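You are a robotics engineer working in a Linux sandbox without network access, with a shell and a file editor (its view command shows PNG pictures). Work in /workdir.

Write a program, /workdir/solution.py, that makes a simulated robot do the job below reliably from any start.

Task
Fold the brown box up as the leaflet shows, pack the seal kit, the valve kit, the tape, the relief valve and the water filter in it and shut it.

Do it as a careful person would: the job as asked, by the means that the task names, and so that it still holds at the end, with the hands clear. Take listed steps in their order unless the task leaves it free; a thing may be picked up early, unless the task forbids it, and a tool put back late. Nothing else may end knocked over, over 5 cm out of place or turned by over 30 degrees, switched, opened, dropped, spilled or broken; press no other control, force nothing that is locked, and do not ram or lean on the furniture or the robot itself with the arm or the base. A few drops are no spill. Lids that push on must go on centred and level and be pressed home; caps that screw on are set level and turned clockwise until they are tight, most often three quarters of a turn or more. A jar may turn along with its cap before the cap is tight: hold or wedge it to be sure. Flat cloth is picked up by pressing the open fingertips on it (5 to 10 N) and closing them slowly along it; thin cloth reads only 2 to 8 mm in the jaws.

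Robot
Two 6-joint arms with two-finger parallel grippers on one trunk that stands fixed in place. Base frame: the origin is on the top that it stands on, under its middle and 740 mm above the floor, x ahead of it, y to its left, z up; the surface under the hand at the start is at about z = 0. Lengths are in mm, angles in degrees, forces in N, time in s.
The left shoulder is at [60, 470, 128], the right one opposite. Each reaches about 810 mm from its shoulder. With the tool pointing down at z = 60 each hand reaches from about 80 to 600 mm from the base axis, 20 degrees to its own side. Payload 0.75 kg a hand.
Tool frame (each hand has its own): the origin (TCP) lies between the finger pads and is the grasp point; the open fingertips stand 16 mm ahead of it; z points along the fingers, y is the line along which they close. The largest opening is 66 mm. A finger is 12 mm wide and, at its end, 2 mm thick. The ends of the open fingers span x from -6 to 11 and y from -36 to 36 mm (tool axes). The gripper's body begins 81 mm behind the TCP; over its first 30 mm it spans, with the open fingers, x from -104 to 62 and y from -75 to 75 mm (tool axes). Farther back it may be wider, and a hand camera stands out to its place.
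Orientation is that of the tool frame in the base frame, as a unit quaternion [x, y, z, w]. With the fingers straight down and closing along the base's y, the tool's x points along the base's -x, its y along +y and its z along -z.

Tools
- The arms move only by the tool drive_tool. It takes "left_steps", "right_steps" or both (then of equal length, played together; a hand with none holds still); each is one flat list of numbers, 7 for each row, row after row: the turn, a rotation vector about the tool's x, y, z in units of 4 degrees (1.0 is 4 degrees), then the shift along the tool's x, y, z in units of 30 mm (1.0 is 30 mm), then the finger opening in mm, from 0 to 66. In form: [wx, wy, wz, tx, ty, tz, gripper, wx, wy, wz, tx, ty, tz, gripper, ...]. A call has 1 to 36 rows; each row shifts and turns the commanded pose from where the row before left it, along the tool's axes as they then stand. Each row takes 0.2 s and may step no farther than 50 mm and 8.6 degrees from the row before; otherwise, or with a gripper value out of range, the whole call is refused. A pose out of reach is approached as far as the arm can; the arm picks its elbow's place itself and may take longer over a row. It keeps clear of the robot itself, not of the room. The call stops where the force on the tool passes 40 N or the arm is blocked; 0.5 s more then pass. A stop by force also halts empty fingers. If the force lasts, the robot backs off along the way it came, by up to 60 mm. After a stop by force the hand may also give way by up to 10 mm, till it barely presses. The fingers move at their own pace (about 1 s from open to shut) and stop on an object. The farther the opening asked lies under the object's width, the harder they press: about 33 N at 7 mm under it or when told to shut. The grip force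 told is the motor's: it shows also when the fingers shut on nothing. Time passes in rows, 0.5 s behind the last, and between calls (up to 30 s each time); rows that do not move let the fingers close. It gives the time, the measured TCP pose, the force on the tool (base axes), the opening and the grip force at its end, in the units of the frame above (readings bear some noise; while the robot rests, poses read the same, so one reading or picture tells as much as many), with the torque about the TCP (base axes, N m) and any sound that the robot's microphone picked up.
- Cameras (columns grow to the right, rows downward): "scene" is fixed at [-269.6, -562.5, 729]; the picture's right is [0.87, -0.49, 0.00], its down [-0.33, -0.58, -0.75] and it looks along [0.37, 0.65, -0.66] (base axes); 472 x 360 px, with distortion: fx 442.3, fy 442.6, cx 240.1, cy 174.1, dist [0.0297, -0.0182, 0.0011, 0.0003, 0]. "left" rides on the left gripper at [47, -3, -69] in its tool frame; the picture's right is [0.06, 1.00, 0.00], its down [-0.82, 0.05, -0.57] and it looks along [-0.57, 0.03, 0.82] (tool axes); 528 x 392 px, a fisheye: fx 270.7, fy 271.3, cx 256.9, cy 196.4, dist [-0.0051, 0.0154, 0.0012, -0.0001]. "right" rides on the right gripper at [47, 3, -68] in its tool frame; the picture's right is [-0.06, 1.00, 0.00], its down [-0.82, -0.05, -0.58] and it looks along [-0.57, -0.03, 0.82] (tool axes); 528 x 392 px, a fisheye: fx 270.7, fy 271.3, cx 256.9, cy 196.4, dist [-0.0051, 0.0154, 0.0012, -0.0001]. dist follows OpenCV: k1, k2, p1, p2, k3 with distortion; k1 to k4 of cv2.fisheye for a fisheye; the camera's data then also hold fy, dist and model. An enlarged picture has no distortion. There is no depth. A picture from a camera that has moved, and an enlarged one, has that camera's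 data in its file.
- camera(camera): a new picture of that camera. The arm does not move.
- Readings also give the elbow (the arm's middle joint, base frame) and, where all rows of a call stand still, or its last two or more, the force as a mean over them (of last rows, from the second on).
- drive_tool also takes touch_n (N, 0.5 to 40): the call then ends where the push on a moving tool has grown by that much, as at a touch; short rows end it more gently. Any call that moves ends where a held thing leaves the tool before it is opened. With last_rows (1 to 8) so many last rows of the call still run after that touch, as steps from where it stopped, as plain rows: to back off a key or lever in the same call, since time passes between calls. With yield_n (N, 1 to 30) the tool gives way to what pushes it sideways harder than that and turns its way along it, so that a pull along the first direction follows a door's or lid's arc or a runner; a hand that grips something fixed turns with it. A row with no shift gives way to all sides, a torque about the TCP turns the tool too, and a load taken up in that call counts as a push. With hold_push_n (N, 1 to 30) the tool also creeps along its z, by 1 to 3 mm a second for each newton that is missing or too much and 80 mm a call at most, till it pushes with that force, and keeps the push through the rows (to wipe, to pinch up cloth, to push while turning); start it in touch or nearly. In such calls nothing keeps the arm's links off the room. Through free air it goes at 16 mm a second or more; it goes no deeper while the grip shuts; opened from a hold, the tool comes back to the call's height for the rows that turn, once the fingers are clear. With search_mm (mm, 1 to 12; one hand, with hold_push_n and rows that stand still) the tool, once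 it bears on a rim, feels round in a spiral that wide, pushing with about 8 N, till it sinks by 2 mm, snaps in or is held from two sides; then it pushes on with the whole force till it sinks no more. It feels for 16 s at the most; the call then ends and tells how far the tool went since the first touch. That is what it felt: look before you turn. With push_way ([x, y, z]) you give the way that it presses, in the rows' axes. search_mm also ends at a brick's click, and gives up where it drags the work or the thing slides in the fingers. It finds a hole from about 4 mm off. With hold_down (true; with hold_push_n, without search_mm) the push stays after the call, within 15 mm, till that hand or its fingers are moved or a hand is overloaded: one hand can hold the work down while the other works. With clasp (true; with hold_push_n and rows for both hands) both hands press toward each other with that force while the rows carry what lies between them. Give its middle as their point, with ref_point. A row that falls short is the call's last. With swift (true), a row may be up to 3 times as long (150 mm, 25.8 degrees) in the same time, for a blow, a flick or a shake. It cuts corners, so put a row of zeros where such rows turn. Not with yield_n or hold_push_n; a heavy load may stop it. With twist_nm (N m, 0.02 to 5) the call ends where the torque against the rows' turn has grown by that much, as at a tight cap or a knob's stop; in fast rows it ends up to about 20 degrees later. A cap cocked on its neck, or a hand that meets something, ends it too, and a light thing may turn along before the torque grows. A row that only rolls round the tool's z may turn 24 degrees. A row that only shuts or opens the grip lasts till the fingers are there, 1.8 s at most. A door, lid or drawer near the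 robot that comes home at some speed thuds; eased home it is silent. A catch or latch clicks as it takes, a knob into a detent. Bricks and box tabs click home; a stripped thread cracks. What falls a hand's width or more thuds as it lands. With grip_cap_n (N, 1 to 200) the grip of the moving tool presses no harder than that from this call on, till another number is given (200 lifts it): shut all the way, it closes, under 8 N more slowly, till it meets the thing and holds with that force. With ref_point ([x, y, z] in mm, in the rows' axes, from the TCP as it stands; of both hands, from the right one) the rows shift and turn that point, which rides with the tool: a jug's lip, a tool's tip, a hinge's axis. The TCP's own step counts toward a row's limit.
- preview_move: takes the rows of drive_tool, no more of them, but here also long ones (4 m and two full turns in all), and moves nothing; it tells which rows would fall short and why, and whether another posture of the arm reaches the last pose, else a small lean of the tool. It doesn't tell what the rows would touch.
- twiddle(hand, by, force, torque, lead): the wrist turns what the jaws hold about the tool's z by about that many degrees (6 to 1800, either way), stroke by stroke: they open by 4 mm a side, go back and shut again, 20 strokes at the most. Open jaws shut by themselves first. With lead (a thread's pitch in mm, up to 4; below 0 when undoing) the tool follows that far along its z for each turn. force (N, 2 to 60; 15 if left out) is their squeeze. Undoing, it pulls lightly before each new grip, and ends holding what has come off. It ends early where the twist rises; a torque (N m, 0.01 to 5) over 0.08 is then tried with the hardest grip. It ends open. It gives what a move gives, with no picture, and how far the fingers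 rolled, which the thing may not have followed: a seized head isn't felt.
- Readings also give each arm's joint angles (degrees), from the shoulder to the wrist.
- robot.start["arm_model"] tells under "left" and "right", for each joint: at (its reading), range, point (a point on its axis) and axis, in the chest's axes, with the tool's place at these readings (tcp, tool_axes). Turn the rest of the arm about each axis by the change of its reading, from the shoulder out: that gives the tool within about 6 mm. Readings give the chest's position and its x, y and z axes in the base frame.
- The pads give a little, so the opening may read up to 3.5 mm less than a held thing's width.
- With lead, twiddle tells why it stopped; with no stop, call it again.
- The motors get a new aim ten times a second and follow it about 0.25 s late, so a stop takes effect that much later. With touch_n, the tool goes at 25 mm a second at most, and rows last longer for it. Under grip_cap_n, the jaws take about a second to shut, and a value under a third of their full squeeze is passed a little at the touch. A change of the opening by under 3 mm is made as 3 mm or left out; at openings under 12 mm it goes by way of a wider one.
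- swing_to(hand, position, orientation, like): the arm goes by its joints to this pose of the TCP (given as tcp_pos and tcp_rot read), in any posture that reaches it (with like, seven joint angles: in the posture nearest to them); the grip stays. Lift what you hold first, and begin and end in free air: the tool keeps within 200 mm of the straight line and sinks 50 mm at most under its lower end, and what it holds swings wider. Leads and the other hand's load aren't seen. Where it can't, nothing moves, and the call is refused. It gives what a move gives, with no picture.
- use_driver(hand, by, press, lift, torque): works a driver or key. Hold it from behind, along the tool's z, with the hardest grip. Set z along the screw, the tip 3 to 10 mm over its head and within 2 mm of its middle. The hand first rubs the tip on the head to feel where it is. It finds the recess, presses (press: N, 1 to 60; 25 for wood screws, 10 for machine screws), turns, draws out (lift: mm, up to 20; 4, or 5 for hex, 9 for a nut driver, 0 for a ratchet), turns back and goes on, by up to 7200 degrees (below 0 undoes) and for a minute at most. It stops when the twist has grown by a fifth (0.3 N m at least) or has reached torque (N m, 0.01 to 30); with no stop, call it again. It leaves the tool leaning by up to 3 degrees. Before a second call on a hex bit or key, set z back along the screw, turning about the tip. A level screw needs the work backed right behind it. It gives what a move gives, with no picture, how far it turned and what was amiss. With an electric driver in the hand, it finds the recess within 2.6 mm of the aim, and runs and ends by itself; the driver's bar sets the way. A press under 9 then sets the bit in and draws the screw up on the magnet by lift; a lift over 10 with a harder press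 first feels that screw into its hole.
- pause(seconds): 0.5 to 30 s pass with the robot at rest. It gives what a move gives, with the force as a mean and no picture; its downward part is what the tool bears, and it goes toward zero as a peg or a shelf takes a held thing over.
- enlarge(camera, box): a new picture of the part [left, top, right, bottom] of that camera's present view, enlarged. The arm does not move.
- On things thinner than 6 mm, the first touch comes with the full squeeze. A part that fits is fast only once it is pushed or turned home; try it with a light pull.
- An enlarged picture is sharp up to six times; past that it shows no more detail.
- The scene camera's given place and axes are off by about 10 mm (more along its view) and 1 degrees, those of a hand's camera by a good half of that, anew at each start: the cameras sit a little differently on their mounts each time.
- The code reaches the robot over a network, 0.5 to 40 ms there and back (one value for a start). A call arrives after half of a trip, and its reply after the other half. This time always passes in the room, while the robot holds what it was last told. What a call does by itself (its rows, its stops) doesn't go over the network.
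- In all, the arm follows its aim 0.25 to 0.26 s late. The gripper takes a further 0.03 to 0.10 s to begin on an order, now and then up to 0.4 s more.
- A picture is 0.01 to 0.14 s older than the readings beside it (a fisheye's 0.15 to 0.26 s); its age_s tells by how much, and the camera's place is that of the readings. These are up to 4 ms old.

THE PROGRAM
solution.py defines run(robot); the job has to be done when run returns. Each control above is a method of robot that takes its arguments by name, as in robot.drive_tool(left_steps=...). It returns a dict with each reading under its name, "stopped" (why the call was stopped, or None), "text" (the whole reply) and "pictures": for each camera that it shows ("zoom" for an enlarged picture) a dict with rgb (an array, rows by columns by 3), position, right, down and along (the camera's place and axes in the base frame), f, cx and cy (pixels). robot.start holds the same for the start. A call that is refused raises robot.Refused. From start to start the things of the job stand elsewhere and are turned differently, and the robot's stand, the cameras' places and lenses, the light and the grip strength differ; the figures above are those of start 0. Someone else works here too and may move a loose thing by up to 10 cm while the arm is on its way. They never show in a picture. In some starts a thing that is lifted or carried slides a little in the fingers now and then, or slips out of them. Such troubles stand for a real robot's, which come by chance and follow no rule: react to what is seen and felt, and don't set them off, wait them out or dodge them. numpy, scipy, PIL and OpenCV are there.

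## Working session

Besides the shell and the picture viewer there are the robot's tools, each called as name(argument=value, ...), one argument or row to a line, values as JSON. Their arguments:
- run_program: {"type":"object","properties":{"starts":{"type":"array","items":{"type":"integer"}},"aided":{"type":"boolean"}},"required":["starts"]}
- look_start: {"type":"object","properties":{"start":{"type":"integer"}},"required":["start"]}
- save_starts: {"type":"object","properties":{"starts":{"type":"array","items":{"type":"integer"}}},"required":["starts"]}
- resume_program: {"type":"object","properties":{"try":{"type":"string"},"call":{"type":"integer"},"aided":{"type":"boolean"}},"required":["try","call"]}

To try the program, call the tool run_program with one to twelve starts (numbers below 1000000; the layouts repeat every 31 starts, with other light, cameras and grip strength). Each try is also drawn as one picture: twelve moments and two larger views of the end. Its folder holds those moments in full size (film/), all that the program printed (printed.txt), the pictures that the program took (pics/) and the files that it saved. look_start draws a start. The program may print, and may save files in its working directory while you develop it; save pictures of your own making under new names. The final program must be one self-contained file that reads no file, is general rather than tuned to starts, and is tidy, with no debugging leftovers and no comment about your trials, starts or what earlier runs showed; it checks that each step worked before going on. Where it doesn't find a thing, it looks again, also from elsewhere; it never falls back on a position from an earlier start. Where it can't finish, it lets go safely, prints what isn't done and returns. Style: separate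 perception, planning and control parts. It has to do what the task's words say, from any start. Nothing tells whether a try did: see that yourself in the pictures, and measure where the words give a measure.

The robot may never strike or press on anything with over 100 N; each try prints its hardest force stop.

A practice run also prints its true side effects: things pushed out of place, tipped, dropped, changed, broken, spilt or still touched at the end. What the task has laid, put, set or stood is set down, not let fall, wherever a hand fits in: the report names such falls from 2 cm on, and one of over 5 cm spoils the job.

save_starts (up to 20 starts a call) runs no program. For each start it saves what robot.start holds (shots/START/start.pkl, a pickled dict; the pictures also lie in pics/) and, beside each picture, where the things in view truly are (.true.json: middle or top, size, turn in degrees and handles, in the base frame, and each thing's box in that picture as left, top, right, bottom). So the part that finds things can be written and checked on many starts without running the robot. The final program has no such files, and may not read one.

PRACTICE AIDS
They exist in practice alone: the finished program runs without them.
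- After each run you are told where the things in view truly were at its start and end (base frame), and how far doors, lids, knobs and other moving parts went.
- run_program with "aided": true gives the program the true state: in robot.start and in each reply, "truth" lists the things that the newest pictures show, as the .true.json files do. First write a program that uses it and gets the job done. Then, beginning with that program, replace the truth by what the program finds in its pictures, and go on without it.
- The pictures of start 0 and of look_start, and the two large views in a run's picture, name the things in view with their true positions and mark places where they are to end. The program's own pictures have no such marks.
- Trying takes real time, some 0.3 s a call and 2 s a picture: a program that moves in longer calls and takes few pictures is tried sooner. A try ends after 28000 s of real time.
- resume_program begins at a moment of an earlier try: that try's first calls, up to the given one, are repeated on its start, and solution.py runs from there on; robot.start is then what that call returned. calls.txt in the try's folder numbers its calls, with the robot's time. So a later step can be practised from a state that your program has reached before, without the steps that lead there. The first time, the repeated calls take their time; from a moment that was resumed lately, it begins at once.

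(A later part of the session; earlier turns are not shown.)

run_program(
  starts=[100,105,109,49,221,245,120,31],
  aided=true,
)

```text
start 100: the program ran to its end; ended at 806 s after 488 calls; force stops 0; side effects: kit box is still touched; kit box lid is still touched; kit box right dust is still touched; picture: runs/062_start100/film.png
truly, at the start (base frame, mm): brown box middle [32.0, 149.0, 2.0], turned 0.0 degrees; seal kit middle [20.0, -194.0, 22.0], turned -12.0 degrees; brown box inside top [32.0, 151.0, 3.0], turned 0.0 degrees; valve kit middle [4.0, -292.0, 22.0], turned -7.0 degrees; tape middle [119.0, -210.0, 21.0], turned -100.0 degrees; relief valve middle [107.0, -310.0, 23.0], turned -100.0 degrees; water filter middle [199.0, -275.0, 23.0], turned -10.0 degrees; brown box right lid wing middle [155.0, 364.0, 2.0], turned to 0.0 degrees (shut 90.0, open 0.0); spares board middle [96.0, -257.0, 6.0], turned -100.0 degrees; brown box right back ear middle [165.0, 257.0, 2.0], turned to 0.0 degrees (shut 90.0, open 0.0); orange t-shirt middle [616.0, -284.0, 46.0], its own corners (two of the hem, then the upper outer ends) [[518.0, -241.0, 2.0], [550.0, -260.0, 1.0], [520.0, -324.0, 30.0], [520.0, -309.0, 4.0]], the middle of its top edge [675.0, -305.0, 79.0], 12% lying open; brown box lid middle [33.0, 361.0, 2.0], turned to 0.0 degrees (shut 90.0, open 0.0)
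truly, at the end (base frame, mm): brown box middle [164.0, 41.0, 1.0], turned 19.0 degrees; seal kit middle [20.0, -194.0, 22.0], turned -12.0 degrees; brown box inside top [163.0, 43.0, 3.0], turned 19.0 degrees; valve kit middle [4.0, -292.0, 22.0], turned -7.0 degrees; tape middle [119.0, -210.0, 21.0], turned -100.0 degrees; relief valve middle [107.0, -310.0, 23.0], turned -100.0 degrees; water filter middle [199.0, -275.0, 23.0], turned -10.0 degrees; brown box back wall middle [131.0, 137.0, 20.0], turned to 44.4 degrees (shut 90.0, open 0.0); brown box right lid wing middle [220.0, 218.0, 115.0], turned to 65.8 degrees (shut 90.0, open 0.0); brown box right back ear middle [211.0, 140.0, 27.0], turned to 90.7 degrees (shut 90.0, open 0.0); brown box left back ear middle [65.0, 91.0, 28.0], turned to 88.6 degrees (shut 90.0, open 0.0); brown box right side middle [264.0, 76.0, 28.0], turned to 91.2 degrees (shut 90.0, open 0.0); brown box left side middle [63.0, 7.0, 28.0], turned to 89.9 degrees (shut 90.0, open 0.0); brown box lid flap middle [93.0, 249.0, 182.0], turned to -2.5 degrees (shut 90.0, open 0.0); brown box lid middle [111.0, 195.0, 102.0], turned to 11.3 degrees (shut 90.0, open 0.0); brown box inner wall middle [188.0, -29.0, 30.0], turned to 99.7 degrees (shut 90.0, open 0.0)
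truly, parts that move: brown box right lid wing turns from 90 (shut) to 0 (open) degrees: 0 at the start, -0.2 to 115.2 on the way, 65.8 at the end; brown box right back ear turns from 90 (shut) to 0 (open) degrees: 0 at the start, -68.3 to 155.7 on the way, 90.7 at the end; brown box lid turns from 90 (shut) to 0 (open) degrees: 0 at the start, -0.7 to 25.9 on the way, 11.3 at the end; brown box right side turns from 90 (shut) to 0 (open) degrees: 0 at the start, 0 to 157.9 on the way, 91.2 at the end; brown box back wall turns from 90 (shut) to 0 (open) degrees: -0 at the start, -0.6 to 52.5 on the way, 44.4 at the end; brown box right front ear turns from 90 (shut) to 0 (open) degrees: -0 at the start, -68.3 to 152.3 on the way, 89.6 at the end; brown box front wall turns from 90 (shut) to 0 (open) degrees: -0 at the start, -0.3 to 90.5 on the way, 89.6 at the end; brown box left back ear turns from 90 (shut) to 0 (open) degrees: 0 at the start, -67.5 to 150.8 on the way, 88.6 at the end
Trying again: the blank has not come along.
Trying again: the right wing is not between the fingers.
Trying again: the right wing is not between the fingers.
Trying again: the right wing is not between the fingers.
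Trying again: the right wing is not between the fingers.

start 105: the program ran to its end; ended at 721 s after 451 calls; force stops 0; side effects: kit box is still touched; kit box left dust is still touched; picture: runs/062_start105/film.png
truly, at the start (base frame, mm): brown box middle [67.0, 179.0, 2.0], turned 26.0 degrees; seal kit middle [10.0, -130.0, 22.0], turned -8.0 degrees; brown box inside top [67.0, 181.0, 3.0], turned 26.0 degrees; valve kit middle [1.0, -230.0, 22.0], turned -3.0 degrees; tape middle [110.0, -140.0, 21.0], turned -96.0 degrees; relief valve middle [105.0, -240.0, 23.0], turned -96.0 degrees; water filter middle [195.0, -198.0, 23.0], turned -6.0 degrees; box leaflet middle [372.0, -34.0, 133.0], turned -93.0 degrees; brown box inner wall middle [140.0, 28.0, 2.0], turned to -0.0 degrees (shut 90.0, open 0.0); brown box right front ear middle [234.0, 140.0, 2.0], turned to -0.0 degrees (shut 90.0, open 0.0); brown box wall top middle [127.0, 55.0, 2.0], turned to -0.0 degrees (shut 90.0, open 0.0); brown box front wall middle [114.0, 82.0, 2.0], turned to -0.0 degrees (shut 90.0, open 0.0); spares board middle [90.0, -188.0, 6.0], turned -96.0 degrees; brown box right side middle [187.0, 237.0, 2.0], turned to 0.0 degrees (shut 90.0, open 0.0); orange t-shirt middle [616.0, -284.0, 46.0], its own corners (two of the hem, then the upper outer ends) [[518.0, -241.0, 2.0], [550.0, -260.0, 1.0], [520.0, -324.0, 30.0], [520.0, -309.0, 4.0]], the middle of its top edge [675.0, -305.0, 79.0], 12% lying open; brown box left side middle [-53.0, 122.0, 2.0], turned to 0.0 degrees (shut 90.0, open 0.0)
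truly, at the end (base frame, mm): brown box middle [175.0, 32.0, 1.0], turned -12.0 degrees; seal kit middle [10.0, -130.0, 22.0], turned -8.0 degrees; brown box inside top [175.0, 33.0, 3.0], turned -12.0 degrees; valve kit middle [1.0, -230.0, 22.0], turned -3.0 degrees; tape middle [110.0, -140.0, 21.0], turned -96.0 degrees; relief valve middle [105.0, -240.0, 23.0], turned -96.0 degrees; water filter middle [195.0, -198.0, 23.0], turned -6.0 degrees; brown box back wall middle [196.0, 130.0, 20.0], turned to 43.9 degrees (shut 90.0, open 0.0); brown box left lid wing middle [100.0, 193.0, 117.0], turned to 78.4 degrees (shut 90.0, open 0.0); brown box right back ear middle [266.0, 92.0, 27.0], turned to 91.6 degrees (shut 90.0, open 0.0); brown box left back ear middle [115.0, 124.0, 28.0], turned to 89.6 degrees (shut 90.0, open 0.0); brown box lid flap middle [218.0, 236.0, 189.0], turned to -4.5 degrees (shut 90.0, open 0.0); brown box right side middle [279.0, 10.0, 28.0], turned to 91.3 degrees (shut 90.0, open 0.0); brown box left side middle [71.0, 53.0, 28.0], turned to 89.9 degrees (shut 90.0, open 0.0); brown box lid middle [207.0, 186.0, 105.0], turned to 16.3 degrees (shut 90.0, open 0.0); brown box inner wall middle [160.0, -41.0, 30.0], turned to 98.5 degrees (shut 90.0, open 0.0)
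truly, parts that move: brown box inner wall turns from 90 (shut) to 0 (open) degrees: -0 at the start, -0 to 108.6 on the way, 98.5 at the end; brown box right front ear turns from 90 (shut) to 0 (open) degrees: -0 at the start, -72 to 151.2 on the way, 89.6 at the end; brown box wall top turns from 90 (shut) to 0 (open) degrees: -0 at the start, -0.3 to 97.3 on the way, 80.7 at the end; brown box front wall turns from 90 (shut) to 0 (open) degrees: -0 at the start, -0.7 to 90.5 on the way, 89.5 at the end; brown box right side turns from 90 (shut) to 0 (open) degrees: 0 at the start, 0 to 159 on the way, 91.3 at the end; brown box left side turns from 90 (shut) to 0 (open) degrees: 0 at the start, 0 to 156 on the way, 89.9 at the end; brown box right back ear turns from 90 (shut) to 0 (open) degrees: 0 at the start, -72 to 155.8 on the way, 91.6 at the end; brown box back wall turns from 90 (shut) to 0 (open) degrees: -0 at the start, -1 to 54.5 on the way, 43.9 at the end
Trying again: the left wing is not between the fingers.
Trying again: the left wing is not between the fingers.
Trying again: the left wing is not between the fingers.
Trying again: the left wing is not between the fingers.

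start 109: the program ran to its end; ended at 739 s after 458 calls; force stops 0; side effects: kit box is still touched; kit box right side is still touched; kit box left dust is still touched; picture: runs/062_start109/film.png
truly, at the start (base frame, mm): brown box middle [192.0, -58.0, 2.0], turned 170.0 degrees; seal kit middle [236.0, 209.0, 22.0], turned 178.0 degrees; brown box inside top [192.0, -60.0, 3.0], turned 170.0 degrees; valve kit middle [236.0, 309.0, 22.0], turned -177.0 degrees; tape middle [136.0, 209.0, 21.0], turned 90.0 degrees; relief valve middle [131.0, 309.0, 23.0], turned 90.0 degrees; water filter middle [46.0, 259.0, 23.0], turned -180.0 degrees; brown box left front ear middle [342.0, 23.0, 2.0], turned to -0.0 degrees (shut 90.0, open 0.0); brown box front wall middle [212.0, 48.0, 2.0], turned to -0.0 degrees (shut 90.0, open 0.0); brown box left side middle [323.0, -82.0, 2.0], turned to 0.0 degrees (shut 90.0, open 0.0); brown box wall top middle [217.0, 77.0, 2.0], turned to -0.0 degrees (shut 90.0, open 0.0); brown box inner wall middle [222.0, 106.0, 2.0], turned to -0.0 degrees (shut 90.0, open 0.0); brown box left back ear middle [304.0, -188.0, 2.0], turned to 0.0 degrees (shut 90.0, open 0.0); brown box back wall middle [173.0, -165.0, 2.0], turned to -0.0 degrees (shut 90.0, open 0.0); brown box right front ear middle [81.0, 71.0, 2.0], turned to -0.0 degrees (shut 90.0, open 0.0); brown box right side middle [61.0, -35.0, 2.0], turned to 0.0 degrees (shut 90.0, open 0.0)
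truly, at the end (base frame, mm): brown box middle [159.0, -33.0, 1.0], turned 154.0 degrees; seal kit middle [236.0, 209.0, 22.0], turned 178.0 degrees; brown box inside top [159.0, -34.0, 3.0], turned 154.0 degrees; valve kit middle [236.0, 309.0, 22.0], turned -177.0 degrees; tape middle [136.0, 209.0, 21.0], turned 90.0 degrees; relief valve middle [131.0, 309.0, 23.0], turned 90.0 degrees; water filter middle [46.0, 259.0, 23.0], turned -180.0 degrees; brown box back wall middle [114.0, -125.0, 18.0], turned to 39.6 degrees (shut 90.0, open 0.0); brown box left lid wing middle [192.0, -207.0, 115.0], turned to 77.2 degrees (shut 90.0, open 0.0); brown box left back ear middle [194.0, -137.0, 27.0], turned to 90.2 degrees (shut 90.0, open 0.0); brown box right back ear middle [55.0, -70.0, 28.0], turned to 88.4 degrees (shut 90.0, open 0.0); brown box left side middle [254.0, -79.0, 28.0], turned to 91.2 degrees (shut 90.0, open 0.0); brown box lid flap middle [69.0, -217.0, 189.0], turned to -2.7 degrees (shut 90.0, open 0.0); brown box right side middle [64.0, 14.0, 28.0], turned to 90.2 degrees (shut 90.0, open 0.0); brown box lid middle [90.0, -175.0, 103.0], turned to 22.6 degrees (shut 90.0, open 0.0); brown box inner wall middle [192.0, 34.0, 30.0], turned to 100.1 degrees (shut 90.0, open 0.0)
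truly, parts that move: brown box left front ear turns from 90 (shut) to 0 (open) degrees: -0 at the start, -70.6 to 151.9 on the way, 89.6 at the end; brown box front wall turns from 90 (shut) to 0 (open) degrees: -0 at the start, -0 to 90.2 on the way, 89.6 at the end; brown box left side turns from 90 (shut) to 0 (open) degrees: 0 at the start, 0 to 158.6 on the way, 91.2 at the end; brown box wall top turns from 90 (shut) to 0 (open) degrees: -0 at the start, -0.2 to 97.4 on the way, 79 at the end; brown box inner wall turns from 90 (shut) to 0 (open) degrees: -0 at the start, -1.6 to 109.4 on the way, 100.1 at the end; brown box left back ear turns from 90 (shut) to 0 (open) degrees: 0 at the start, -70.6 to 154.7 on the way, 90.2 at the end; brown box back wall turns from 90 (shut) to 0 (open) degrees: -0 at the start, -1.3 to 53.8 on the way, 39.6 at the end; brown box right front ear turns from 90 (shut) to 0 (open) degrees: -0 at the start, -68.9 to 146.7 on the way, 89.6 at the end
Trying again: stopped in row 1 (right hand): the arm was blocked (hand on something outside); the commanded pose is now the measured one.
Trying again: the left wing is not between the fingers.
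Trying again: the left wing is not between the fingers.
Trying again: the left wing is not between the fingers.
Trying again: the left wing is not between the fingers.

start 49: the program ran to its end; ended at 270 s after 187 calls; force stops 1, the hardest at 40 N; side effects: kit box is still touched; picture: runs/062_start49/film.png
truly, at the start (base frame, mm): brown box middle [60.0, 172.0, 2.0], turned -20.0 degrees; seal kit middle [13.0, -190.0, 22.0], turned -8.0 degrees; brown box inside top [60.0, 174.0, 3.0], turned -20.0 degrees; valve kit middle [3.0, -289.0, 22.0], turned -3.0 degrees; tape middle [112.0, -200.0, 21.0], turned -96.0 degrees; relief valve middle [107.0, -300.0, 23.0], turned -96.0 degrees; water filter middle [197.0, -259.0, 23.0], turned -6.0 degrees; box leaflet middle [395.0, 110.0, 133.0], turned -97.0 degrees; brown box right front ear middle [149.0, 26.0, 2.0], turned to -0.0 degrees (shut 90.0, open 0.0); brown box right side middle [185.0, 128.0, 2.0], turned to 0.0 degrees (shut 90.0, open 0.0); brown box right back ear middle [221.0, 229.0, 2.0], turned to 0.0 degrees (shut 90.0, open 0.0); brown box front wall middle [23.0, 70.0, 2.0], turned to -0.0 degrees (shut 90.0, open 0.0); brown box wall top middle [13.0, 42.0, 2.0], turned to -0.0 degrees (shut 90.0, open 0.0); spares board middle [92.0, -248.0, 6.0], turned -96.0 degrees; brown box inner wall middle [3.0, 14.0, 2.0], turned to 0.0 degrees (shut 90.0, open 0.0); brown box back wall middle [96.0, 274.0, 2.0], turned to -0.0 degrees (shut 90.0, open 0.0)
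truly, at the end (base frame, mm): brown box middle [30.0, 199.0, 2.0], turned -10.0 degrees; seal kit middle [13.0, -190.0, 22.0], turned -8.0 degrees; brown box inside top [30.0, 201.0, 3.0], turned -10.0 degrees; valve kit middle [3.0, -289.0, 22.0], turned -3.0 degrees; tape middle [112.0, -200.0, 21.0], turned -96.0 degrees; relief valve middle [107.0, -300.0, 23.0], turned -96.0 degrees; water filter middle [197.0, -259.0, 23.0], turned -6.0 degrees; brown box right side middle [159.0, 177.0, 12.0], turned to 22.3 degrees (shut 90.0, open 0.0); brown box right back ear middle [177.0, 283.0, 12.0], turned to 0.2 degrees (shut 90.0, open 0.0); brown box front wall middle [12.0, 92.0, 2.0], turned to 0.3 degrees (shut 90.0, open 0.0); brown box right front ear middle [141.0, 71.0, 12.0], turned to 0.1 degrees (shut 90.0, open 0.0); brown box back wall middle [48.0, 306.0, 2.0], turned to 0.1 degrees (shut 90.0, open 0.0); brown box wall top middle [7.0, 63.0, 2.0], turned to -0.0 degrees (shut 90.0, open 0.0); brown box inner wall middle [2.0, 34.0, 2.0], turned to -0.0 degrees (shut 90.0, open 0.0); brown box left side middle [-101.0, 222.0, 2.0], turned to 0.6 degrees (shut 90.0, open 0.0); brown box right lid wing middle [187.0, 390.0, 2.0], turned to 0.1 degrees (shut 90.0, open 0.0)
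truly, parts that move: brown box right front ear turns from 90 (shut) to 0 (open) degrees: -0 at the start, -0 to 0.1 on the way, 0.1 at the end; brown box right side turns from 90 (shut) to 0 (open) degrees: 0 at the start, 0 to 50.3 on the way, 22.3 at the end; brown box right back ear turns from 90 (shut) to 0 (open) degrees: 0 at the start, 0 to 0.3 on the way, 0.2 at the end; brown box front wall turns from 90 (shut) to 0 (open) degrees: -0 at the start, -0 to 0.3 on the way, 0.3 at the end; brown box wall top turns from 90 (shut) to 0 (open) degrees: -0 at the start, -0.1 to -0 on the way, -0 at the end; brown box inner wall turns from 90 (shut) to 0 (open) degrees: 0 at the start, 0 to 0 on the way, -0 at the end; brown box back wall turns from 90 (shut) to 0 (open) degrees: -0 at the start, -0 to 0.1 on the way, 0.1 at the end; brown box right lid wing turns from 90 (shut) to 0 (open) degrees: 0 at the start, 0 to 0.1 on the way, 0.1 at the end
Trying again: stopped in row 4 (left hand): the arm was blocked (arm near the other arm); the commanded pose is now the measured one.
Trying again: stopped in row 4 (left hand): the arm was blocked (hand on something outside); the commanded pose is now the measured one.
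Trying again: stopped in row 5 (left hand): the arm was blocked (hand on something outside); the commanded pose is now the measured one.
Trying again: a move fell short.

start 221: the program ran to its end; ended at 1133 s after 769 calls; force stops 1, the hardest at 45 N; side effects: none; picture: runs/062_start221/film.png
truly, at the start (base frame, mm): brown box middle [56.0, 180.0, 2.0], turned 6.0 degrees; seal kit middle [27.0, -151.0, 22.0], turned 3.0 degrees; brown box inside top [55.0, 182.0, 3.0], turned 6.0 degrees; valve kit middle [36.0, -251.0, 22.0], turned 8.0 degrees; tape middle [127.0, -142.0, 21.0], turned -85.0 degrees; relief valve middle [141.0, -241.0, 23.0], turned -85.0 degrees; water filter middle [221.0, -183.0, 23.0], turned 5.0 degrees; brown box right lid wing middle [154.0, 407.0, 2.0], turned to 0.0 degrees (shut 90.0, open 0.0); brown box right back ear middle [176.0, 302.0, 2.0], turned to 0.0 degrees (shut 90.0, open 0.0); brown box right side middle [188.0, 195.0, 2.0], turned to 0.0 degrees (shut 90.0, open 0.0); box leaflet middle [450.0, 85.0, 133.0], turned -98.0 degrees; brown box lid middle [33.0, 390.0, 2.0], turned to 0.0 degrees (shut 90.0, open 0.0); spares board middle [116.0, -193.0, 6.0], turned -85.0 degrees; orange t-shirt middle [617.0, -284.0, 46.0], its own corners (two of the hem, then the upper outer ends) [[518.0, -241.0, 2.0], [550.0, -259.0, 1.0], [520.0, -323.0, 30.0], [520.0, -309.0, 4.0]], the middle of its top edge [675.0, -305.0, 79.0], 12% lying open; brown box back wall middle [44.0, 288.0, 2.0], turned to -0.0 degrees (shut 90.0, open 0.0)
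truly, at the end (base frame, mm): brown box middle [195.0, 36.0, 2.0], turned -8.0 degrees; seal kit middle [147.0, 80.0, 13.0], turned -97.0 degrees; brown box inside top [195.0, 38.0, 3.0], turned -8.0 degrees; valve kit middle [255.0, 64.0, 13.0], turned -96.0 degrees; tape middle [181.0, 6.0, 12.0], turned -83.0 degrees; relief valve middle [242.0, 1.0, 14.0], turned -97.0 degrees; water filter middle [198.0, 79.0, 14.0], turned 174.0 degrees; brown box lid flap middle [230.0, 293.0, 125.0], turned to 61.6 degrees (shut 90.0, open 0.0); brown box left lid wing middle [123.0, 236.0, 80.0], turned to 101.8 degrees (shut 90.0, open 0.0); brown box lid middle [221.0, 230.0, 62.0], turned to 11.5 degrees (shut 90.0, open 0.0); brown box right lid wing middle [316.0, 209.0, 80.0], turned to 103.4 degrees (shut 90.0, open 0.0); brown box back wall middle [209.0, 142.0, 11.0], turned to 20.9 degrees (shut 90.0, open 0.0); brown box left back ear middle [129.0, 125.0, 28.0], turned to 88.6 degrees (shut 90.0, open 0.0); spares board middle [116.0, -193.0, 6.0], turned -85.0 degrees; brown box wall top middle [184.0, -42.0, 55.0], turned to 79.9 degrees (shut 90.0, open 0.0); brown box right back ear middle [281.0, 104.0, 27.0], turned to 89.3 degrees (shut 90.0, open 0.0)
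truly, parts that move: brown box right lid wing turns from 90 (shut) to 0 (open) degrees: 0 at the start, 0 to 172 on the way, 103.4 at the end; brown box right back ear turns from 90 (shut) to 0 (open) degrees: 0 at the start, -66.5 to 152.3 on the way, 89.3 at the end; brown box right side turns from 90 (shut) to 0 (open) degrees: 0 at the start, 0 to 157.2 on the way, 91.2 at the end; brown box lid turns from 90 (shut) to 0 (open) degrees: 0 at the start, -0.7 to 29 on the way, 11.5 at the end; brown box back wall turns from 90 (shut) to 0 (open) degrees: -0 at the start, -0.4 to 47.2 on the way, 20.9 at the end; brown box right front ear turns from 90 (shut) to 0 (open) degrees: -0 at the start, -66.5 to 148.8 on the way, 89.6 at the end; brown box front wall turns from 90 (shut) to 0 (open) degrees: -0 at the start, -1.6 to 90.3 on the way, 89.6 at the end; brown box wall top turns from 90 (shut) to 0 (open) degrees: -0 at the start, -0.1 to 97.6 on the way, 79.9 at the end
Trying again: the blank has not come along.
Trying again: the right side does not stand.
Trying again: stopped in row 19 (left hand): the force on the tool passed its limit at 45 N (the readings are from after the stop); the commanded pose is now the measured one.
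Trying again: the left hand has no room to work.
Trying again: the left wing is not between the fingers.
Trying again: the left wing is not between the fingers.
Trying again: the right wing is not between the fingers.
Trying again: the right hand has no room to work.
Trying again: the right hand has no room to work.
Trying again: the right hand has no room to work.
Trying again: the right hand has no room to work.

start 245: the program ran to its end; ended at 775 s after 468 calls; force stops 0; side effects: kit box is still touched; kit box left dust is still touched; picture: runs/062_start245/film.png
truly, at the start (base frame, mm): brown box middle [43.0, 183.0, 2.0], turned -5.0 degrees; seal kit middle [4.0, -207.0, 22.0], turned 8.0 degrees; brown box inside top [43.0, 184.0, 3.0], turned -5.0 degrees; valve kit middle [21.0, -305.0, 22.0], turned 13.0 degrees; tape middle [102.0, -189.0, 21.0], turned -80.0 degrees; relief valve middle [124.0, -287.0, 23.0], turned -80.0 degrees; water filter middle [199.0, -223.0, 23.0], turned 10.0 degrees; box leaflet middle [430.0, 119.0, 133.0], turned -75.0 degrees; brown box right front ear middle [167.0, 64.0, 2.0], turned to -0.0 degrees (shut 90.0, open 0.0); brown box right side middle [176.0, 171.0, 2.0], turned to 0.0 degrees (shut 90.0, open 0.0); spares board middle [96.0, -241.0, 6.0], turned -80.0 degrees; brown box wall top middle [32.0, 45.0, 2.0], turned to -0.0 degrees (shut 90.0, open 0.0); brown box inner wall middle [29.0, 16.0, 2.0], turned to -0.0 degrees (shut 90.0, open 0.0); brown box front wall middle [34.0, 75.0, 2.0], turned to -0.0 degrees (shut 90.0, open 0.0); brown box right back ear middle [185.0, 279.0, 2.0], turned to 0.0 degrees (shut 90.0, open 0.0); orange t-shirt middle [617.0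, -284.0, 46.0], its own corners (two of the hem, then the upper outer ends) [[518.0, -241.0, 2.0], [550.0, -259.0, 1.0], [520.0, -323.0, 30.0], [520.0, -309.0, 4.0]], the middle of its top edge [675.0, -305.0, 79.0], 12% lying open
truly, at the end (base frame, mm): brown box middle [181.0, 21.0, 1.0], turned -3.0 degrees; seal kit middle [4.0, -207.0, 22.0], turned 8.0 degrees; brown box inside top [181.0, 23.0, 3.0], turned -3.0 degrees; valve kit middle [21.0, -305.0, 22.0], turned 13.0 degrees; tape middle [102.0, -189.0, 21.0], turned -80.0 degrees; relief valve middle [124.0, -287.0, 23.0], turned -80.0 degrees; water filter middle [199.0, -223.0, 23.0], turned 10.0 degrees; brown box back wall middle [186.0, 124.0, 18.0], turned to 37.4 degrees (shut 90.0, open 0.0); brown box left lid wing middle [80.0, 175.0, 112.0], turned to 70.5 degrees (shut 90.0, open 0.0); brown box right back ear middle [262.0, 96.0, 27.0], turned to 88.3 degrees (shut 90.0, open 0.0); brown box left back ear middle [109.0, 104.0, 27.0], turned to 89.3 degrees (shut 90.0, open 0.0); brown box lid flap middle [192.0, 236.0, 183.0], turned to -4.2 degrees (shut 90.0, open 0.0); brown box right side middle [287.0, 16.0, 28.0], turned to 91.2 degrees (shut 90.0, open 0.0); brown box left side middle [75.0, 27.0, 28.0], turned to 91.2 degrees (shut 90.0, open 0.0); brown box lid middle [190.0, 184.0, 99.0], turned to 21.8 degrees (shut 90.0, open 0.0); brown box inner wall middle [177.0, -53.0, 30.0], turned to 100.1 degrees (shut 90.0, open 0.0)
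truly, parts that move: brown box right front ear turns from 90 (shut) to 0 (open) degrees: -0 at the start, -70.8 to 154.1 on the way, 89.6 at the end; brown box right side turns from 90 (shut) to 0 (open) degrees: 0 at the start, 0 to 158.6 on the way, 91.2 at the end; brown box wall top turns from 90 (shut) to 0 (open) degrees: -0 at the start, -0.2 to 97.5 on the way, 79 at the end; brown box inner wall turns from 90 (shut) to 0 (open) degrees: -0 at the start, -0.1 to 109.3 on the way, 100.1 at the end; brown box front wall turns from 90 (shut) to 0 (open) degrees: -0 at the start, -0.4 to 90.3 on the way, 89.6 at the end; brown box right back ear turns from 90 (shut) to 0 (open) degrees: 0 at the start, -70.8 to 156.2 on the way, 88.3 at the end; brown box back wall turns from 90 (shut) to 0 (open) degrees: -0 at the start, -0.9 to 51.2 on the way, 37.4 at the end; brown box right lid wing turns from 90 (shut) to 0 (open) degrees: 0 at the start, 0 to 0 on the way, 0 at the end
Trying again: stopped in row 8 (left hand): the arm was blocked (hand on something outside); the commanded pose is now the measured one.
Trying again: the left wing is not between the fingers.
Trying again: the left wing is not between the fingers.
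Trying again: the left wing is not between the fingers.
Trying again: the left wing is not between the fingers.

start 120: the program ran to its end; ended at 669 s after 409 calls; force stops 0; side effects: kit box is still touched; kit box left dust is still touched; picture: runs/062_start120/film.png
truly, at the start (base frame, mm): brown box middle [74.0, 145.0, 2.0], turned 0.0 degrees; seal kit middle [0.0, -156.0, 22.0], turned 2.0 degrees; brown box inside top [74.0, 147.0, 3.0], turned 0.0 degrees; valve kit middle [7.0, -256.0, 22.0], turned 7.0 degrees; tape middle [100.0, -149.0, 21.0], turned -86.0 degrees; relief valve middle [112.0, -248.0, 23.0], turned -86.0 degrees; water filter middle [193.0, -192.0, 23.0], turned 4.0 degrees; brown box right lid wing middle [196.0, 360.0, 2.0], turned to 0.0 degrees (shut 90.0, open 0.0); brown box right back ear middle [207.0, 253.0, 2.0], turned to 0.0 degrees (shut 90.0, open 0.0); orange t-shirt middle [617.0, -284.0, 46.0], its own corners (two of the hem, then the upper outer ends) [[518.0, -241.0, 2.0], [550.0, -259.0, 1.0], [520.0, -323.0, 30.0], [520.0, -309.0, 4.0]], the middle of its top edge [675.0, -305.0, 79.0], 12% lying open; box leaflet middle [410.0, 103.0, 133.0], turned -84.0 degrees; brown box lid flap middle [73.0, 455.0, 2.0], turned to 0.0 degrees (shut 90.0, open 0.0); brown box lid middle [74.0, 357.0, 2.0], turned to 0.0 degrees (shut 90.0, open 0.0)
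truly, at the end (base frame, mm): brown box middle [184.0, 33.0, 1.0], turned -6.0 degrees; seal kit middle [0.0, -156.0, 22.0], turned 2.0 degrees; brown box inside top [184.0, 34.0, 3.0], turned -6.0 degrees; valve kit middle [7.0, -256.0, 22.0], turned 7.0 degrees; tape middle [100.0, -149.0, 21.0], turned -86.0 degrees; relief valve middle [112.0, -248.0, 23.0], turned -86.0 degrees; water filter middle [193.0, -192.0, 23.0], turned 4.0 degrees; brown box back wall middle [194.0, 136.0, 17.0], turned to 35.4 degrees (shut 90.0, open 0.0); brown box left lid wing middle [91.0, 190.0, 111.0], turned to 71.2 degrees (shut 90.0, open 0.0); brown box right back ear middle [268.0, 102.0, 27.0], turned to 91.8 degrees (shut 90.0, open 0.0); brown box left back ear middle [115.0, 119.0, 28.0], turned to 88.7 degrees (shut 90.0, open 0.0); brown box right side middle [289.0, 22.0, 28.0], turned to 91.2 degrees (shut 90.0, open 0.0); brown box lid flap middle [205.0, 245.0, 183.0], turned to -4.3 degrees (shut 90.0, open 0.0); brown box left side middle [78.0, 43.0, 28.0], turned to 89.9 degrees (shut 90.0, open 0.0); brown box lid middle [200.0, 195.0, 99.0], turned to 24.9 degrees (shut 90.0, open 0.0); brown box inner wall middle [177.0, -42.0, 30.0], turned to 99.9 degrees (shut 90.0, open 0.0)
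truly, parts that move: brown box right lid wing turns from 90 (shut) to 0 (open) degrees: 0 at the start, 0 to 0 on the way, 0 at the end; brown box right back ear turns from 90 (shut) to 0 (open) degrees: 0 at the start, -69.7 to 156.3 on the way, 91.8 at the end; brown box lid flap turns from 90 (shut) to 0 (open) degrees: 0 at the start, -19.7 to 24.3 on the way, -4.3 at the end; brown box lid turns from 90 (shut) to 0 (open) degrees: 0 at the start, -0.6 to 27.7 on the way, 24.9 at the end; brown box back wall turns from 90 (shut) to 0 (open) degrees: -0 at the start, -0.5 to 52.4 on the way, 35.4 at the end; brown box right side turns from 90 (shut) to 0 (open) degrees: 0 at the start, 0 to 158.3 on the way, 91.2 at the end; brown box right front ear turns from 90 (shut) to 0 (open) degrees: -0 at the start, -69.7 to 151.6 on the way, 89.6 at the end; brown box front wall turns from 90 (shut) to 0 (open) degrees: -0 at the start, -0.1 to 90.5 on the way, 89.6 at the end
Trying again: the left wing is not between the fingers.
Trying again: the left wing is not between the fingers.
Trying again: the left wing is not between the fingers.
Trying again: the left wing is not between the fingers.

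start 31: the program ran to its end; ended at 733 s after 442 calls; force stops 0; side effects: kit box is still touched; kit box left dust is still touched; picture: runs/062_start31/film.png
truly, at the start (base frame, mm): brown box middle [79.0, 160.0, 2.0], turned 8.0 degrees; seal kit middle [28.0, -129.0, 22.0], turned -6.0 degrees; valve kit middle [21.0, -229.0, 22.0], turned -1.0 degrees; tape middle [127.0, -136.0, 21.0], turned -94.0 degrees; relief valve middle [126.0, -236.0, 23.0], turned -94.0 degrees; water filter middle [214.0, -192.0, 23.0], turned -4.0 degrees; brown box right lid wing middle [169.0, 391.0, 2.0], turned to 0.0 degrees (shut 90.0, open 0.0); brown box right back ear middle [195.0, 286.0, 2.0], turned to 0.0 degrees (shut 90.0, open 0.0); brown box right side middle [211.0, 180.0, 2.0], turned to 0.0 degrees (shut 90.0, open 0.0); box leaflet middle [395.0, 89.0, 133.0], turned -90.0 degrees; brown box lid middle [48.0, 369.0, 2.0], turned to 0.0 degrees (shut 90.0, open 0.0); brown box back wall middle [63.0, 268.0, 2.0], turned to -0.0 degrees (shut 90.0, open 0.0); spares board middle [109.0, -185.0, 6.0], turned -94.0 degrees
truly, at the end (base frame, mm): brown box middle [176.0, 43.0, 1.0], turned -6.0 degrees; seal kit middle [28.0, -129.0, 22.0], turned -6.0 degrees; brown box inside top [176.0, 44.0, 3.0], turned -6.0 degrees; valve kit middle [21.0, -229.0, 22.0], turned -1.0 degrees; tape middle [127.0, -136.0, 21.0], turned -94.0 degrees; relief valve middle [126.0, -236.0, 23.0], turned -94.0 degrees; water filter middle [214.0, -192.0, 23.0], turned -4.0 degrees; brown box back wall middle [187.0, 145.0, 18.0], turned to 38.2 degrees (shut 90.0, open 0.0); brown box left lid wing middle [84.0, 197.0, 114.0], turned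 to 73.6 degrees (shut 90.0, open 0.0); brown box right back ear middle [261.0, 112.0, 27.0], turned to 89.9 degrees (shut 90.0, open 0.0); brown box left back ear middle [108.0, 129.0, 27.0], turned to 89.5 degrees (shut 90.0, open 0.0); brown box lid flap middle [198.0, 250.0, 187.0], turned to -5.1 degrees (shut 90.0, open 0.0); brown box right side middle [282.0, 32.0, 28.0], turned to 91.1 degrees (shut 90.0, open 0.0); brown box left side middle [71.0, 54.0, 28.0], turned to 91.2 degrees (shut 90.0, open 0.0); brown box lid middle [193.0, 201.0, 102.0], turned to 23.4 degrees (shut 90.0, open 0.0); brown box inner wall middle [169.0, -32.0, 30.0], turned to 100.3 degrees (shut 90.0, open 0.0)
truly, parts that move: brown box right lid wing turns from 90 (shut) to 0 (open) degrees: 0 at the start, -1 to 0.1 on the way, -0.4 at the end; brown box right back ear turns from 90 (shut) to 0 (open) degrees: 0 at the start, -68.9 to 155.9 on the way, 89.9 at the end; brown box right side turns from 90 (shut) to 0 (open) degrees: 0 at the start, 0 to 158.1 on the way, 91.1 at the end; brown box lid turns from 90 (shut) to 0 (open) degrees: 0 at the start, -0.6 to 31 on the way, 23.4 at the end; brown box back wall turns from 90 (shut) to 0 (open) degrees: -0 at the start, -0.3 to 53.4 on the way, 38.2 at the end; brown box right front ear turns from 90 (shut) to 0 (open) degrees: -0 at the start, -69 to 151.4 on the way, 89.6 at the end; brown box front wall turns from 90 (shut) to 0 (open) degrees: -0 at the start, -0.2 to 90.3 on the way, 89.6 at the end; brown box wall top turns from 90 (shut) to 0 (open) degrees: -0 at the start, -0.2 to 94.6 on the way, 78.8 at the end
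Trying again: the left wing is not between the fingers.
Trying again: the left wing is not between the fingers.
Trying again: the left wing is not between the fingers.
Trying again: the left wing is not between the fingers.
```

```bash
cd /workdir; for s in 31 100; do echo "## $s"; sed -n '/CHECKPOINT s10/,$p' runs/062_start$s/out.txt | sed 's/rim[=~][0-9]* inner[=~][0-9]* //' | cut -c1-140 | head -$([ $s = 31 ] && echo 30 || echo 38); done; grep -h "CHECKPOINT s11" runs/062_*/out.txt | cut -c1-50
```

```text
## 31
CHECKPOINT s10 call 286 t 475.9 [173 37 5] rim=80 inner=99
merit 17.9 -1
meas #292 t482 [ 0.  -0.8 -0.5]
rocked #295 r (-0.1 -76.9 27.2) e(-0.1 0.6 -0.4) F(3 7 -2) g8 [170 32 5 t20] rim=80 inner=100
merit 15.4 (0, 3, 28)
meas #300 t494 [ 2.6 -3.6  0.1] back -2/0
grip   #302 l (-1.0 292.5 138.7) e(-1.0 -2.2 0.7) F(3 -1 3) g2 [170 31 5 t20] lid=1 flap=24
up     #304 l (3.9 2.0 209.5) e(3.9 -10.4 -2.8) F(-3 12 -2) g2 [174 39 5 t2] lid=31 flap=-22
off    #307 l (10.8 274.7 175.3) e(-0.2 -0.4 -0.6) F(-3 -1 -3) g30 [172 40 5] lid=13 flap=-5
meas #314 t523 [-2.5 -3.7  0.2] lid 8/13
CHECKPOINT s11 call 315 t 524.8 [170 40 5] lid=13 flap=-5
meas #320 t531 [-3.7  2.3 -0.7]
meas #325 t535 [-2.8 -1.8 -0.8] back 36/34 lid 10/12
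merit 14.5 8
grip   #329 l (-133.3 210.7 118.1) e(0.7 -0.4 -1.0) F(-1 1 3) g2 [169 40 5] back=34 lid=12 flap~-5
held   #331 l (-89.0 190.7 138.9) e(-0.6 -0.2 -0.4) F(1 -5 0) g2 [169 40 6] back=36 lid=9 flap=-5 lw=114
off    #334 l (-123.2 202.7 169.0) e(-1.7 0.3 0.4) F(2 -1 -4) g30 [168 40 6] back=36 lid=10 flap=-5 lw=64
merit 9.2 (1, 24)
swept  #336 l (-96.8 205.0 123.6) e(-4.8 0.0 1.3) F(-13 -0 -0) g44 [170 40 3] back=45 lid=12 flap=-5 lw=65
flat 0.0 25.8 #338 l (-91.2 209.2 120.3) e(-2.2 0.7 1.5) F(-6 -2 2) g0 [170 39 1] back=37 lid=12 flap=-5 lw=65
TROUBLE #338 the left wing is not between the fingers | check_grip < fold_wing [170 39 1] back=37 lid=12 flap=-5 lw=65
meas #348 t589 [-4.  -0.8  1.5] lid 1/12 lw 67/65
meas #353 t592 [-5.  -1.4  1.7]
meas #358 t596 [-4.9 -4.2  0.9] back 49/39 lid 3/12
merit 14.4 (-1, 24)
swept  #360 l (-87.2 187.8 140.1) e(4.8 1.3 0.5) F(-4 -2 1) g44 [168 41 2] back=39 lid=12 flap=-5 lw=65
flat 2.3 32.9 #362 l (-86.9 193.7 135.8) e(2.1 3.3 -0.6) F(-2 0 2) g2 [168 41 2] back=47 lid=7 flap=-5 lw=9
TROUBLE #362 the left wing is not between the fingers | check_grip < fold_wing [168 41 2] back=47 lid=7 flap=-5 lw=9
meas #372 t623 [ 0.1  0.3 -0.5] lid 11/9 lw 27/26
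meas #377 t627 [ 0.2  0.4 -0.5]
## 100
CHECKPOINT s10 call 320 t 526.3 [183 26 5] rim=80 inner=99
merit 17.9 -1
meas #326 t533 [-0.8 -1.3  0.1]
rocked #329 r (1.2 -76.8 26.7) e(1.2 0.7 -0.9) F(2 7 -2) g8 [182 21 5 t20] rim=80 inner=100
merit 15.6 (60, 5, 28)
meas #334 t545 [-0.5 -4.8  0.2] back -1/0
grip   #336 l (57.3 289.1 138.8) e(-2.7 -4.4 -2.1) F(3 -0 1) g2 [182 20 5 t21] lid=1 flap=25
up     #338 l (66.2 7.2 217.5) e(6.2 -5.3 5.2) F(-2 12 -3) g2 [189 30 3 t4] lid=26 flap=-19
off    #341 l (48.5 273.0 175.9) e(-0.6 -2.1 0.0) F(-1 -2 -3) g30 [182 31 5 t1] lid=10 flap=-2
meas #348 t574 [-1.   0.8 -0. ] lid 8/10
CHECKPOINT s11 call 349 t 576.4 [183 30 5] lid=10 flap=-2
meas #354 t582 [-0.8  0.8 -0. ]
meas #359 t587 [-0.4  0.3  0.1] back 36/35 lid 8/9
merit 14.4 8
grip   #363 l (-133.7 212.5 116.8) e(0.3 0.1 -1.0) F(-1 -2 2) g2 [182 30 5] back=35 lid=9 flap~-2 lw=1
held   #365 l (-90.4 191.6 138.5) e(-2.0 -0.9 0.3) F(-0 -5 -1) g2 [181 30 5] back=36 lid=8 flap=-2 lw=115
off    #368 l (-125.4 204.8 167.6) e(-4.0 0.2 0.2) F(1 -1 -4) g30 [181 30 5] back=35 lid=9 flap=-2 lw=65
merit 9.1 (-1, 2)
swept  #370 l (-95.1 207.2 119.5) e(-3.1 0.8 -1.6) F(-6 -2 2) g44 [181 30 5] back=34 lid=9 flap=-2 lw=122
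flat 4.0 33.1 #372 l (-92.8 210.3 116.0) e(-3.8 0.4 -1.4) F(-2 2 4) g4 [181 29 5] back=34 lid=10 flap=-2 lw=172
out    #374 l (-143.4 229.0 143.4) e(0.8 -1.1 0.8) F(1 -1 -4) g44 [181 29 5] back=32 lid~8 flap~-2 lw=102
meas #378 t636 [-0.6  0.2  0.1] lw 99/102 back 31/32 lid 10/8
CHECKPOINT s12 call 379 t 638.2 [181 30 5] back=32 lid~8 flap~-2 lw=102
merit 14.2 6
grip   #383 l (133.7 218.3 108.4) e(-0.3 -0.6 -1.3) F(-0 -0 2) g2 [181 30 5] back=32 lid~8 flap=-2 lw~102
held   #385 l (87.8 200.2 129.9) e(-0.6 0.2 -1.1) F(3 -2 2) g2 [181 30 5] back=31 lid=10 flap=-2 rw=115 lw~102
off    #388 l (118.8 218.8 157.3) e(0.1 -0.2 0.6) F(0 -1 -5) g30 [181 30 5] back=32 lid~10 flap=-2 rw=64 lw~102
merit 16.3 (1, 24)
swept  #390 l (95.2 215.8 114.3) e(3.2 2.7 1.1) F(11 3 0) g44 [178 30 7] back=42 lid=10 flap=-2 rw=68 lw~102
flat 0.0 24.8 #392 l (91.7 219.6 109.8) e(2.7 3.2 0.3) F(3 2 4) g0 [177 30 8] back=32 lid=13 flap=-2 rw=71 lw~102
TROUBLE #392 the right wing is not between the fingers | check_grip < fold_wing [177 30 8] back=32 lid=13 flap=-2 rw=71 lw~102
meas #402 t689 [0.2 0.7 0. ] lid 10/10 rw 69/66
meas #407 t692 [0.  0.6 0. ]
meas #412 t697 [-0.5  2.3  0.1] back 37/37 lid 10/10
merit 7.9 (-1, 24)
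swept  #414 l (96.5 202.1 127.4) e(4.5 1.0 1.3) F(11 -1 -1) g44 [175 32 10] back=47 lid=11 flap=-2 rw=66 lw~102
flat 0.0 17.1 #416 l (91.9 205.3 123.4) e(2.9 0.5 0.8) F(7 -1 -0) g0 [174 33 11] back=40 lid=10 flap=-2 rw=66 lw~102
TROUBLE #416 the right wing is not between the fingers | check_grip < fold_wing [174 33 11] back=40 lid=10 flap=-2 rw=66 lw~102
CHECKPOINT s11 call 349 t 576.4 [183 30 5] rim=79 
CHECKPOINT s11 call 332 t 540.4 [163 31 -1] rim=81
CHECKPOINT s11 call 319 t 507.2 [182 -29 176] rim=
CHECKPOINT s11 call 290 t 486.3 [174 31 7] rim=79 
CHECKPOINT s11 call 461 t 707.2 [195 33 -3] rim=80
CHECKPOINT s11 call 348 t 584.2 [179 32 13] rim=79
CHECKPOINT s11 call 315 t 524.8 [170 40 5] rim=79 
```

```bash
cd /workdir; for s in 31 100 105 109 120 221 245; do echo -n "$s: "; awk '/^merit .*\(-?1, [0-9]+\)$/{st=$3$4} /^swept/{match($0,/F\([^)]*\)/); f=substr($0,RSTART,RLENGTH)} /^flat/{printf "%s %s g%s | ",st,f,$2}' runs/062_start$s/out.txt; echo; done; for s in 100 49 221 245 120 31 105; do echo "## $s"; sed -n '1,/CHECKPOINT s1 /p' runs/062_start$s/out.txt | grep -E "^(drawn|push|lift|TROUBLE|CHECKPOINT s0|pair|  !)" | cut -c1-130 | head -12; done
```

```text
31: (1,24) F(-13 -0 -0) g0.0 | (-1,24) F(-4 -2 1) g2.3 | (-1,24) F(-14 3 5) g0.0 | (-1,24) F(-14 -0 3) g0.0 | (-1,24) F(-13 1 6) g0.0 | 
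100: (-1,2) F(-6 -2 2) g4.0 | (1,24) F(11 3 0) g0.0 | (-1,24) F(11 -1 -1) g0.0 | (-1,24) F(12 -1 0) g0.0 | (-1,24) F(14 0 -0) g0.0 | (-1,24) F(13 -1 1) g0.0 | 
105: (1,24) F(-12 -2 1) g0.0 | (-1,24) F(-13 0 4) g0.0 | (-1,24) F(-14 -0 4) g0.0 | (-1,24) F(-12 -1 4) g0.0 | (-1,24) F(-13 3 -1) g0.0 | 
109: (1,2) F(5 -3 4) g3.8 | (-1,24) F(-13 2 1) g0.0 | (1,24) F(-13 0 -1) g0.0 | (-1,24) F(-14 1 3) g0.0 | (-1,24) F(-14 -0 3) g0.0 | (-1,24) F(-16 3 5) g0.0 | 
120: (1,24) F(-12 0 -1) g0.0 | (-1,24) F(-15 0 2) g0.0 | (-1,24) F(-15 0 3) g0.0 | (-1,24) F(-14 1 5) g0.0 | (-1,24) F(-14 1 6) g0.0 | 
221: (1,24) F(-11 -1 2) g0.0 | (-1,24) F(-11 0 4) g0.0 | (-1,16) F(-2 3 -2) g3.3 | (1,16) F(12 -0 -1) g3.0 | (1,16) F(6 0 -1) g5.1 | 
245: (-1,24) F(-13 0 1) g0.0 | (1,24) F(-12 -0 1) g0.0 | (-1,24) F(-14 1 3) g0.0 | (-1,24) F(-14 -1 5) g0.0 | (-1,24) F(-12 0 4) g0.0 | 
## 100
drawn  #45 l (66.2 39.0 4.8) e(3.1 1.9 0.9) F(-1 -5 3) g66 [76 173 2] 
TROUBLE #50 the blank has not come along | draw_out [76 173 2] 
drawn  #66 l (22.4 12.3 4.8) e(3.1 -0.3 1.0) F(-2 -6 3) g66 [92 182 3] 
CHECKPOINT s0 call 72 t 137.4 [92 182 3] 
pair 16.5 16.6 16.3
push   #84 l (154.0 16.4 1.4) e(-5.7 1.4 0.5) F(22 -4 1) g66 [88 180 4] 
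lift   #85 l (117.4 16.4 34.8) e(-25.8 1.4 -6.1) F(3 -3 -1) g66 [93 180 4] rs=3
push   #92 l (154.5 17.3 3.8) e(-5.2 2.3 0.3) F(22 -2 -0) g66 [89 180 5] rs=3
lift   #93 l (125.0 16.4 36.4) e(-18.2 1.4 -4.5) F(9 -5 -1) g66 [88 179 5] rs=60
## 49
drawn  #42 l (11.4 21.0 5.1) e(1.2 2.6 1.3) F(-1 -3 4) g66 [70 175 -19] 
CHECKPOINT s0 call 48 t 111.3 [71 174 -19] 
pair 9.0 16.0 11.6
pair -63.9 -84.3 17.3
  ! ['stopped in row 4 (left hand): the arm was blocked (arm near the other arm); the commanded pose is now the measured one']
TROUBLE #61 stopped in row 4 (left hand): the arm was blocked (arm near the other arm); the commanded  | play < work < lift_edge <
pair 9.2 17.7 12.9
pair -63.2 -83.3 16.4
  ! ['stopped in row 4 (left hand): the arm was blocked (hand on something outside); the commanded pose is now the measured one']
TROUBLE #85 stopped in row 4 (left hand): the arm was blocked (hand on something outside); the command | play < work < lift_edge <
pair 9.3 17.6 7.9
pair -63.1 -83.2 16.4
## 221
drawn  #39 l (50.1 3.6 5.2) e(5.1 2.4 1.4) F(-3 1 2) g66 [78 182 7] 
TROUBLE #44 the blank has not come along | draw_out [78 182 7] 
drawn  #60 l (24.6 1.3 5.6) e(2.2 0.3 1.8) F(-3 -3 4) g66 [93 183 8] 
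CHECKPOINT s0 call 66 t 109.4 [94 183 8] 
pair 16.5 16.8 16.3
push   #78 l (153.1 18.2 2.1) e(-6.7 3.2 0.0) F(20 -1 -0) g66 [88 180 10] 
lift   #79 l (120.0 14.9 39.1) e(-23.3 -0.1 -3.0) F(3 -3 -2) g66 [92 179 10] 
push   #86 l (152.3 19.9 3.0) e(-7.5 4.9 0.3) F(20 -2 -3) g66 [86 176 12] 
lift   #87 l (119.9 16.3 38.5) e(-23.4 1.3 -3.5) F(2 -2 -4) g66 [87 176 12] 
push   #94 l (149.7 20.4 2.8) e(-10.1 5.4 0.3) F(20 -3 -2) g66 [78 173 14] 
lift   #95 l (121.8 19.5 36.4) e(-21.5 4.5 -5.6) F(3 1 -8) g66 [78 173 14] 
push   #102 l (151.2 20.8 2.9) e(-8.5 5.8 0.4) F(20 -1 -1) g66 [71 171 16] rs=1
## 245
drawn  #45 l (27.9 6.1 5.3) e(3.1 -0.6 1.5) F(-1 -5 3) g66 [65 186 -3] 
CHECKPOINT s0 call 51 t 123.4 [66 186 -3] 
pair 15.6 15.6 15.3
push   #64 l (155.0 18.3 2.6) e(-4.7 3.3 0.3) F(22 -1 -1) g66 [62 187 -2] 
lift   #65 l (119.9 15.2 36.7) e(-23.4 0.2 -5.6) F(4 -5 -1) g66 [74 188 -1] rs=3
push   #72 l (155.5 16.4 4.5) e(-4.3 1.4 0.0) F(23 -2 -1) g66 [71 189 0] rs=3
lift   #73 l (131.1 17.4 39.3) e(-12.1 2.4 -2.9) F(10 -3 0) g66 [70 189 0] rs=56
## 120
CHECKPOINT s0 call 33 t 73.0 [74 145 0] 
pair 16.4 16.5 16.2
push   #46 l (154.8 12.5 1.5) e(-4.9 -2.5 0.6) F(23 -6 -4) g66 [71 143 0] 
lift   #47 l (134.4 12.2 43.2) e(-8.9 -2.8 2.3) F(12 -5 4) g66 [71 143 0] rs=53
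## 31
CHECKPOINT s0 call 36 t 84.7 [79 160 8] 
pair 11.2 9.7 16.3
pair -64.1 -84.5 16.7
push   #48 l (153.8 15.9 0.1) e(-5.9 0.9 0.5) F(21 -3 -1) g66 [75 160 9] 
lift   #49 l (117.9 14.7 35.8) e(-25.3 -0.3 -3.7) F(1 -2 -3) g66 [83 160 10] rs=3
push   #56 l (155.5 16.0 2.1) e(-4.3 1.0 0.5) F(23 -3 0) g66 [81 160 10] rs=3
lift   #57 l (126.0 15.4 35.8) e(-17.2 0.4 -3.7) F(5 -3 -4) g66 [78 159 11] rs=59
## 105
CHECKPOINT s0 call 38 t 92.0 [67 179 26] 
pair 16.4 16.4 16.3
push   #50 l (153.6 -12.8 0.6) e(-6.2 2.2 0.3) F(18 -2 -2) g66 [61 174 27] 
lift   #51 l (123.7 -11.1 37.5) e(-19.6 3.9 -2.8) F(1 1 -4) g66 [64 172 27] rs=1
push   #58 l (159.5 -13.2 0.9) e(-0.3 1.8 0.3) F(22 -4 -0) g66 [63 172 27] rs=1
lift   #59 l (133.6 -13.5 38.9) e(-9.6 1.5 -1.3) F(6 -1 -2) g66 [60 169 28] rs=55
push   #66 l (136.5 -12.1 10.2) e(-22.8 2.9 1.0) F(6 -2 0) g66 [60 169 28] rs=50
lift   #67 l (130.3 -9.9 31.8) e(-12.9 5.1 -8.6) F(4 -3 -15) g66 [61 169 28] rs=65
```

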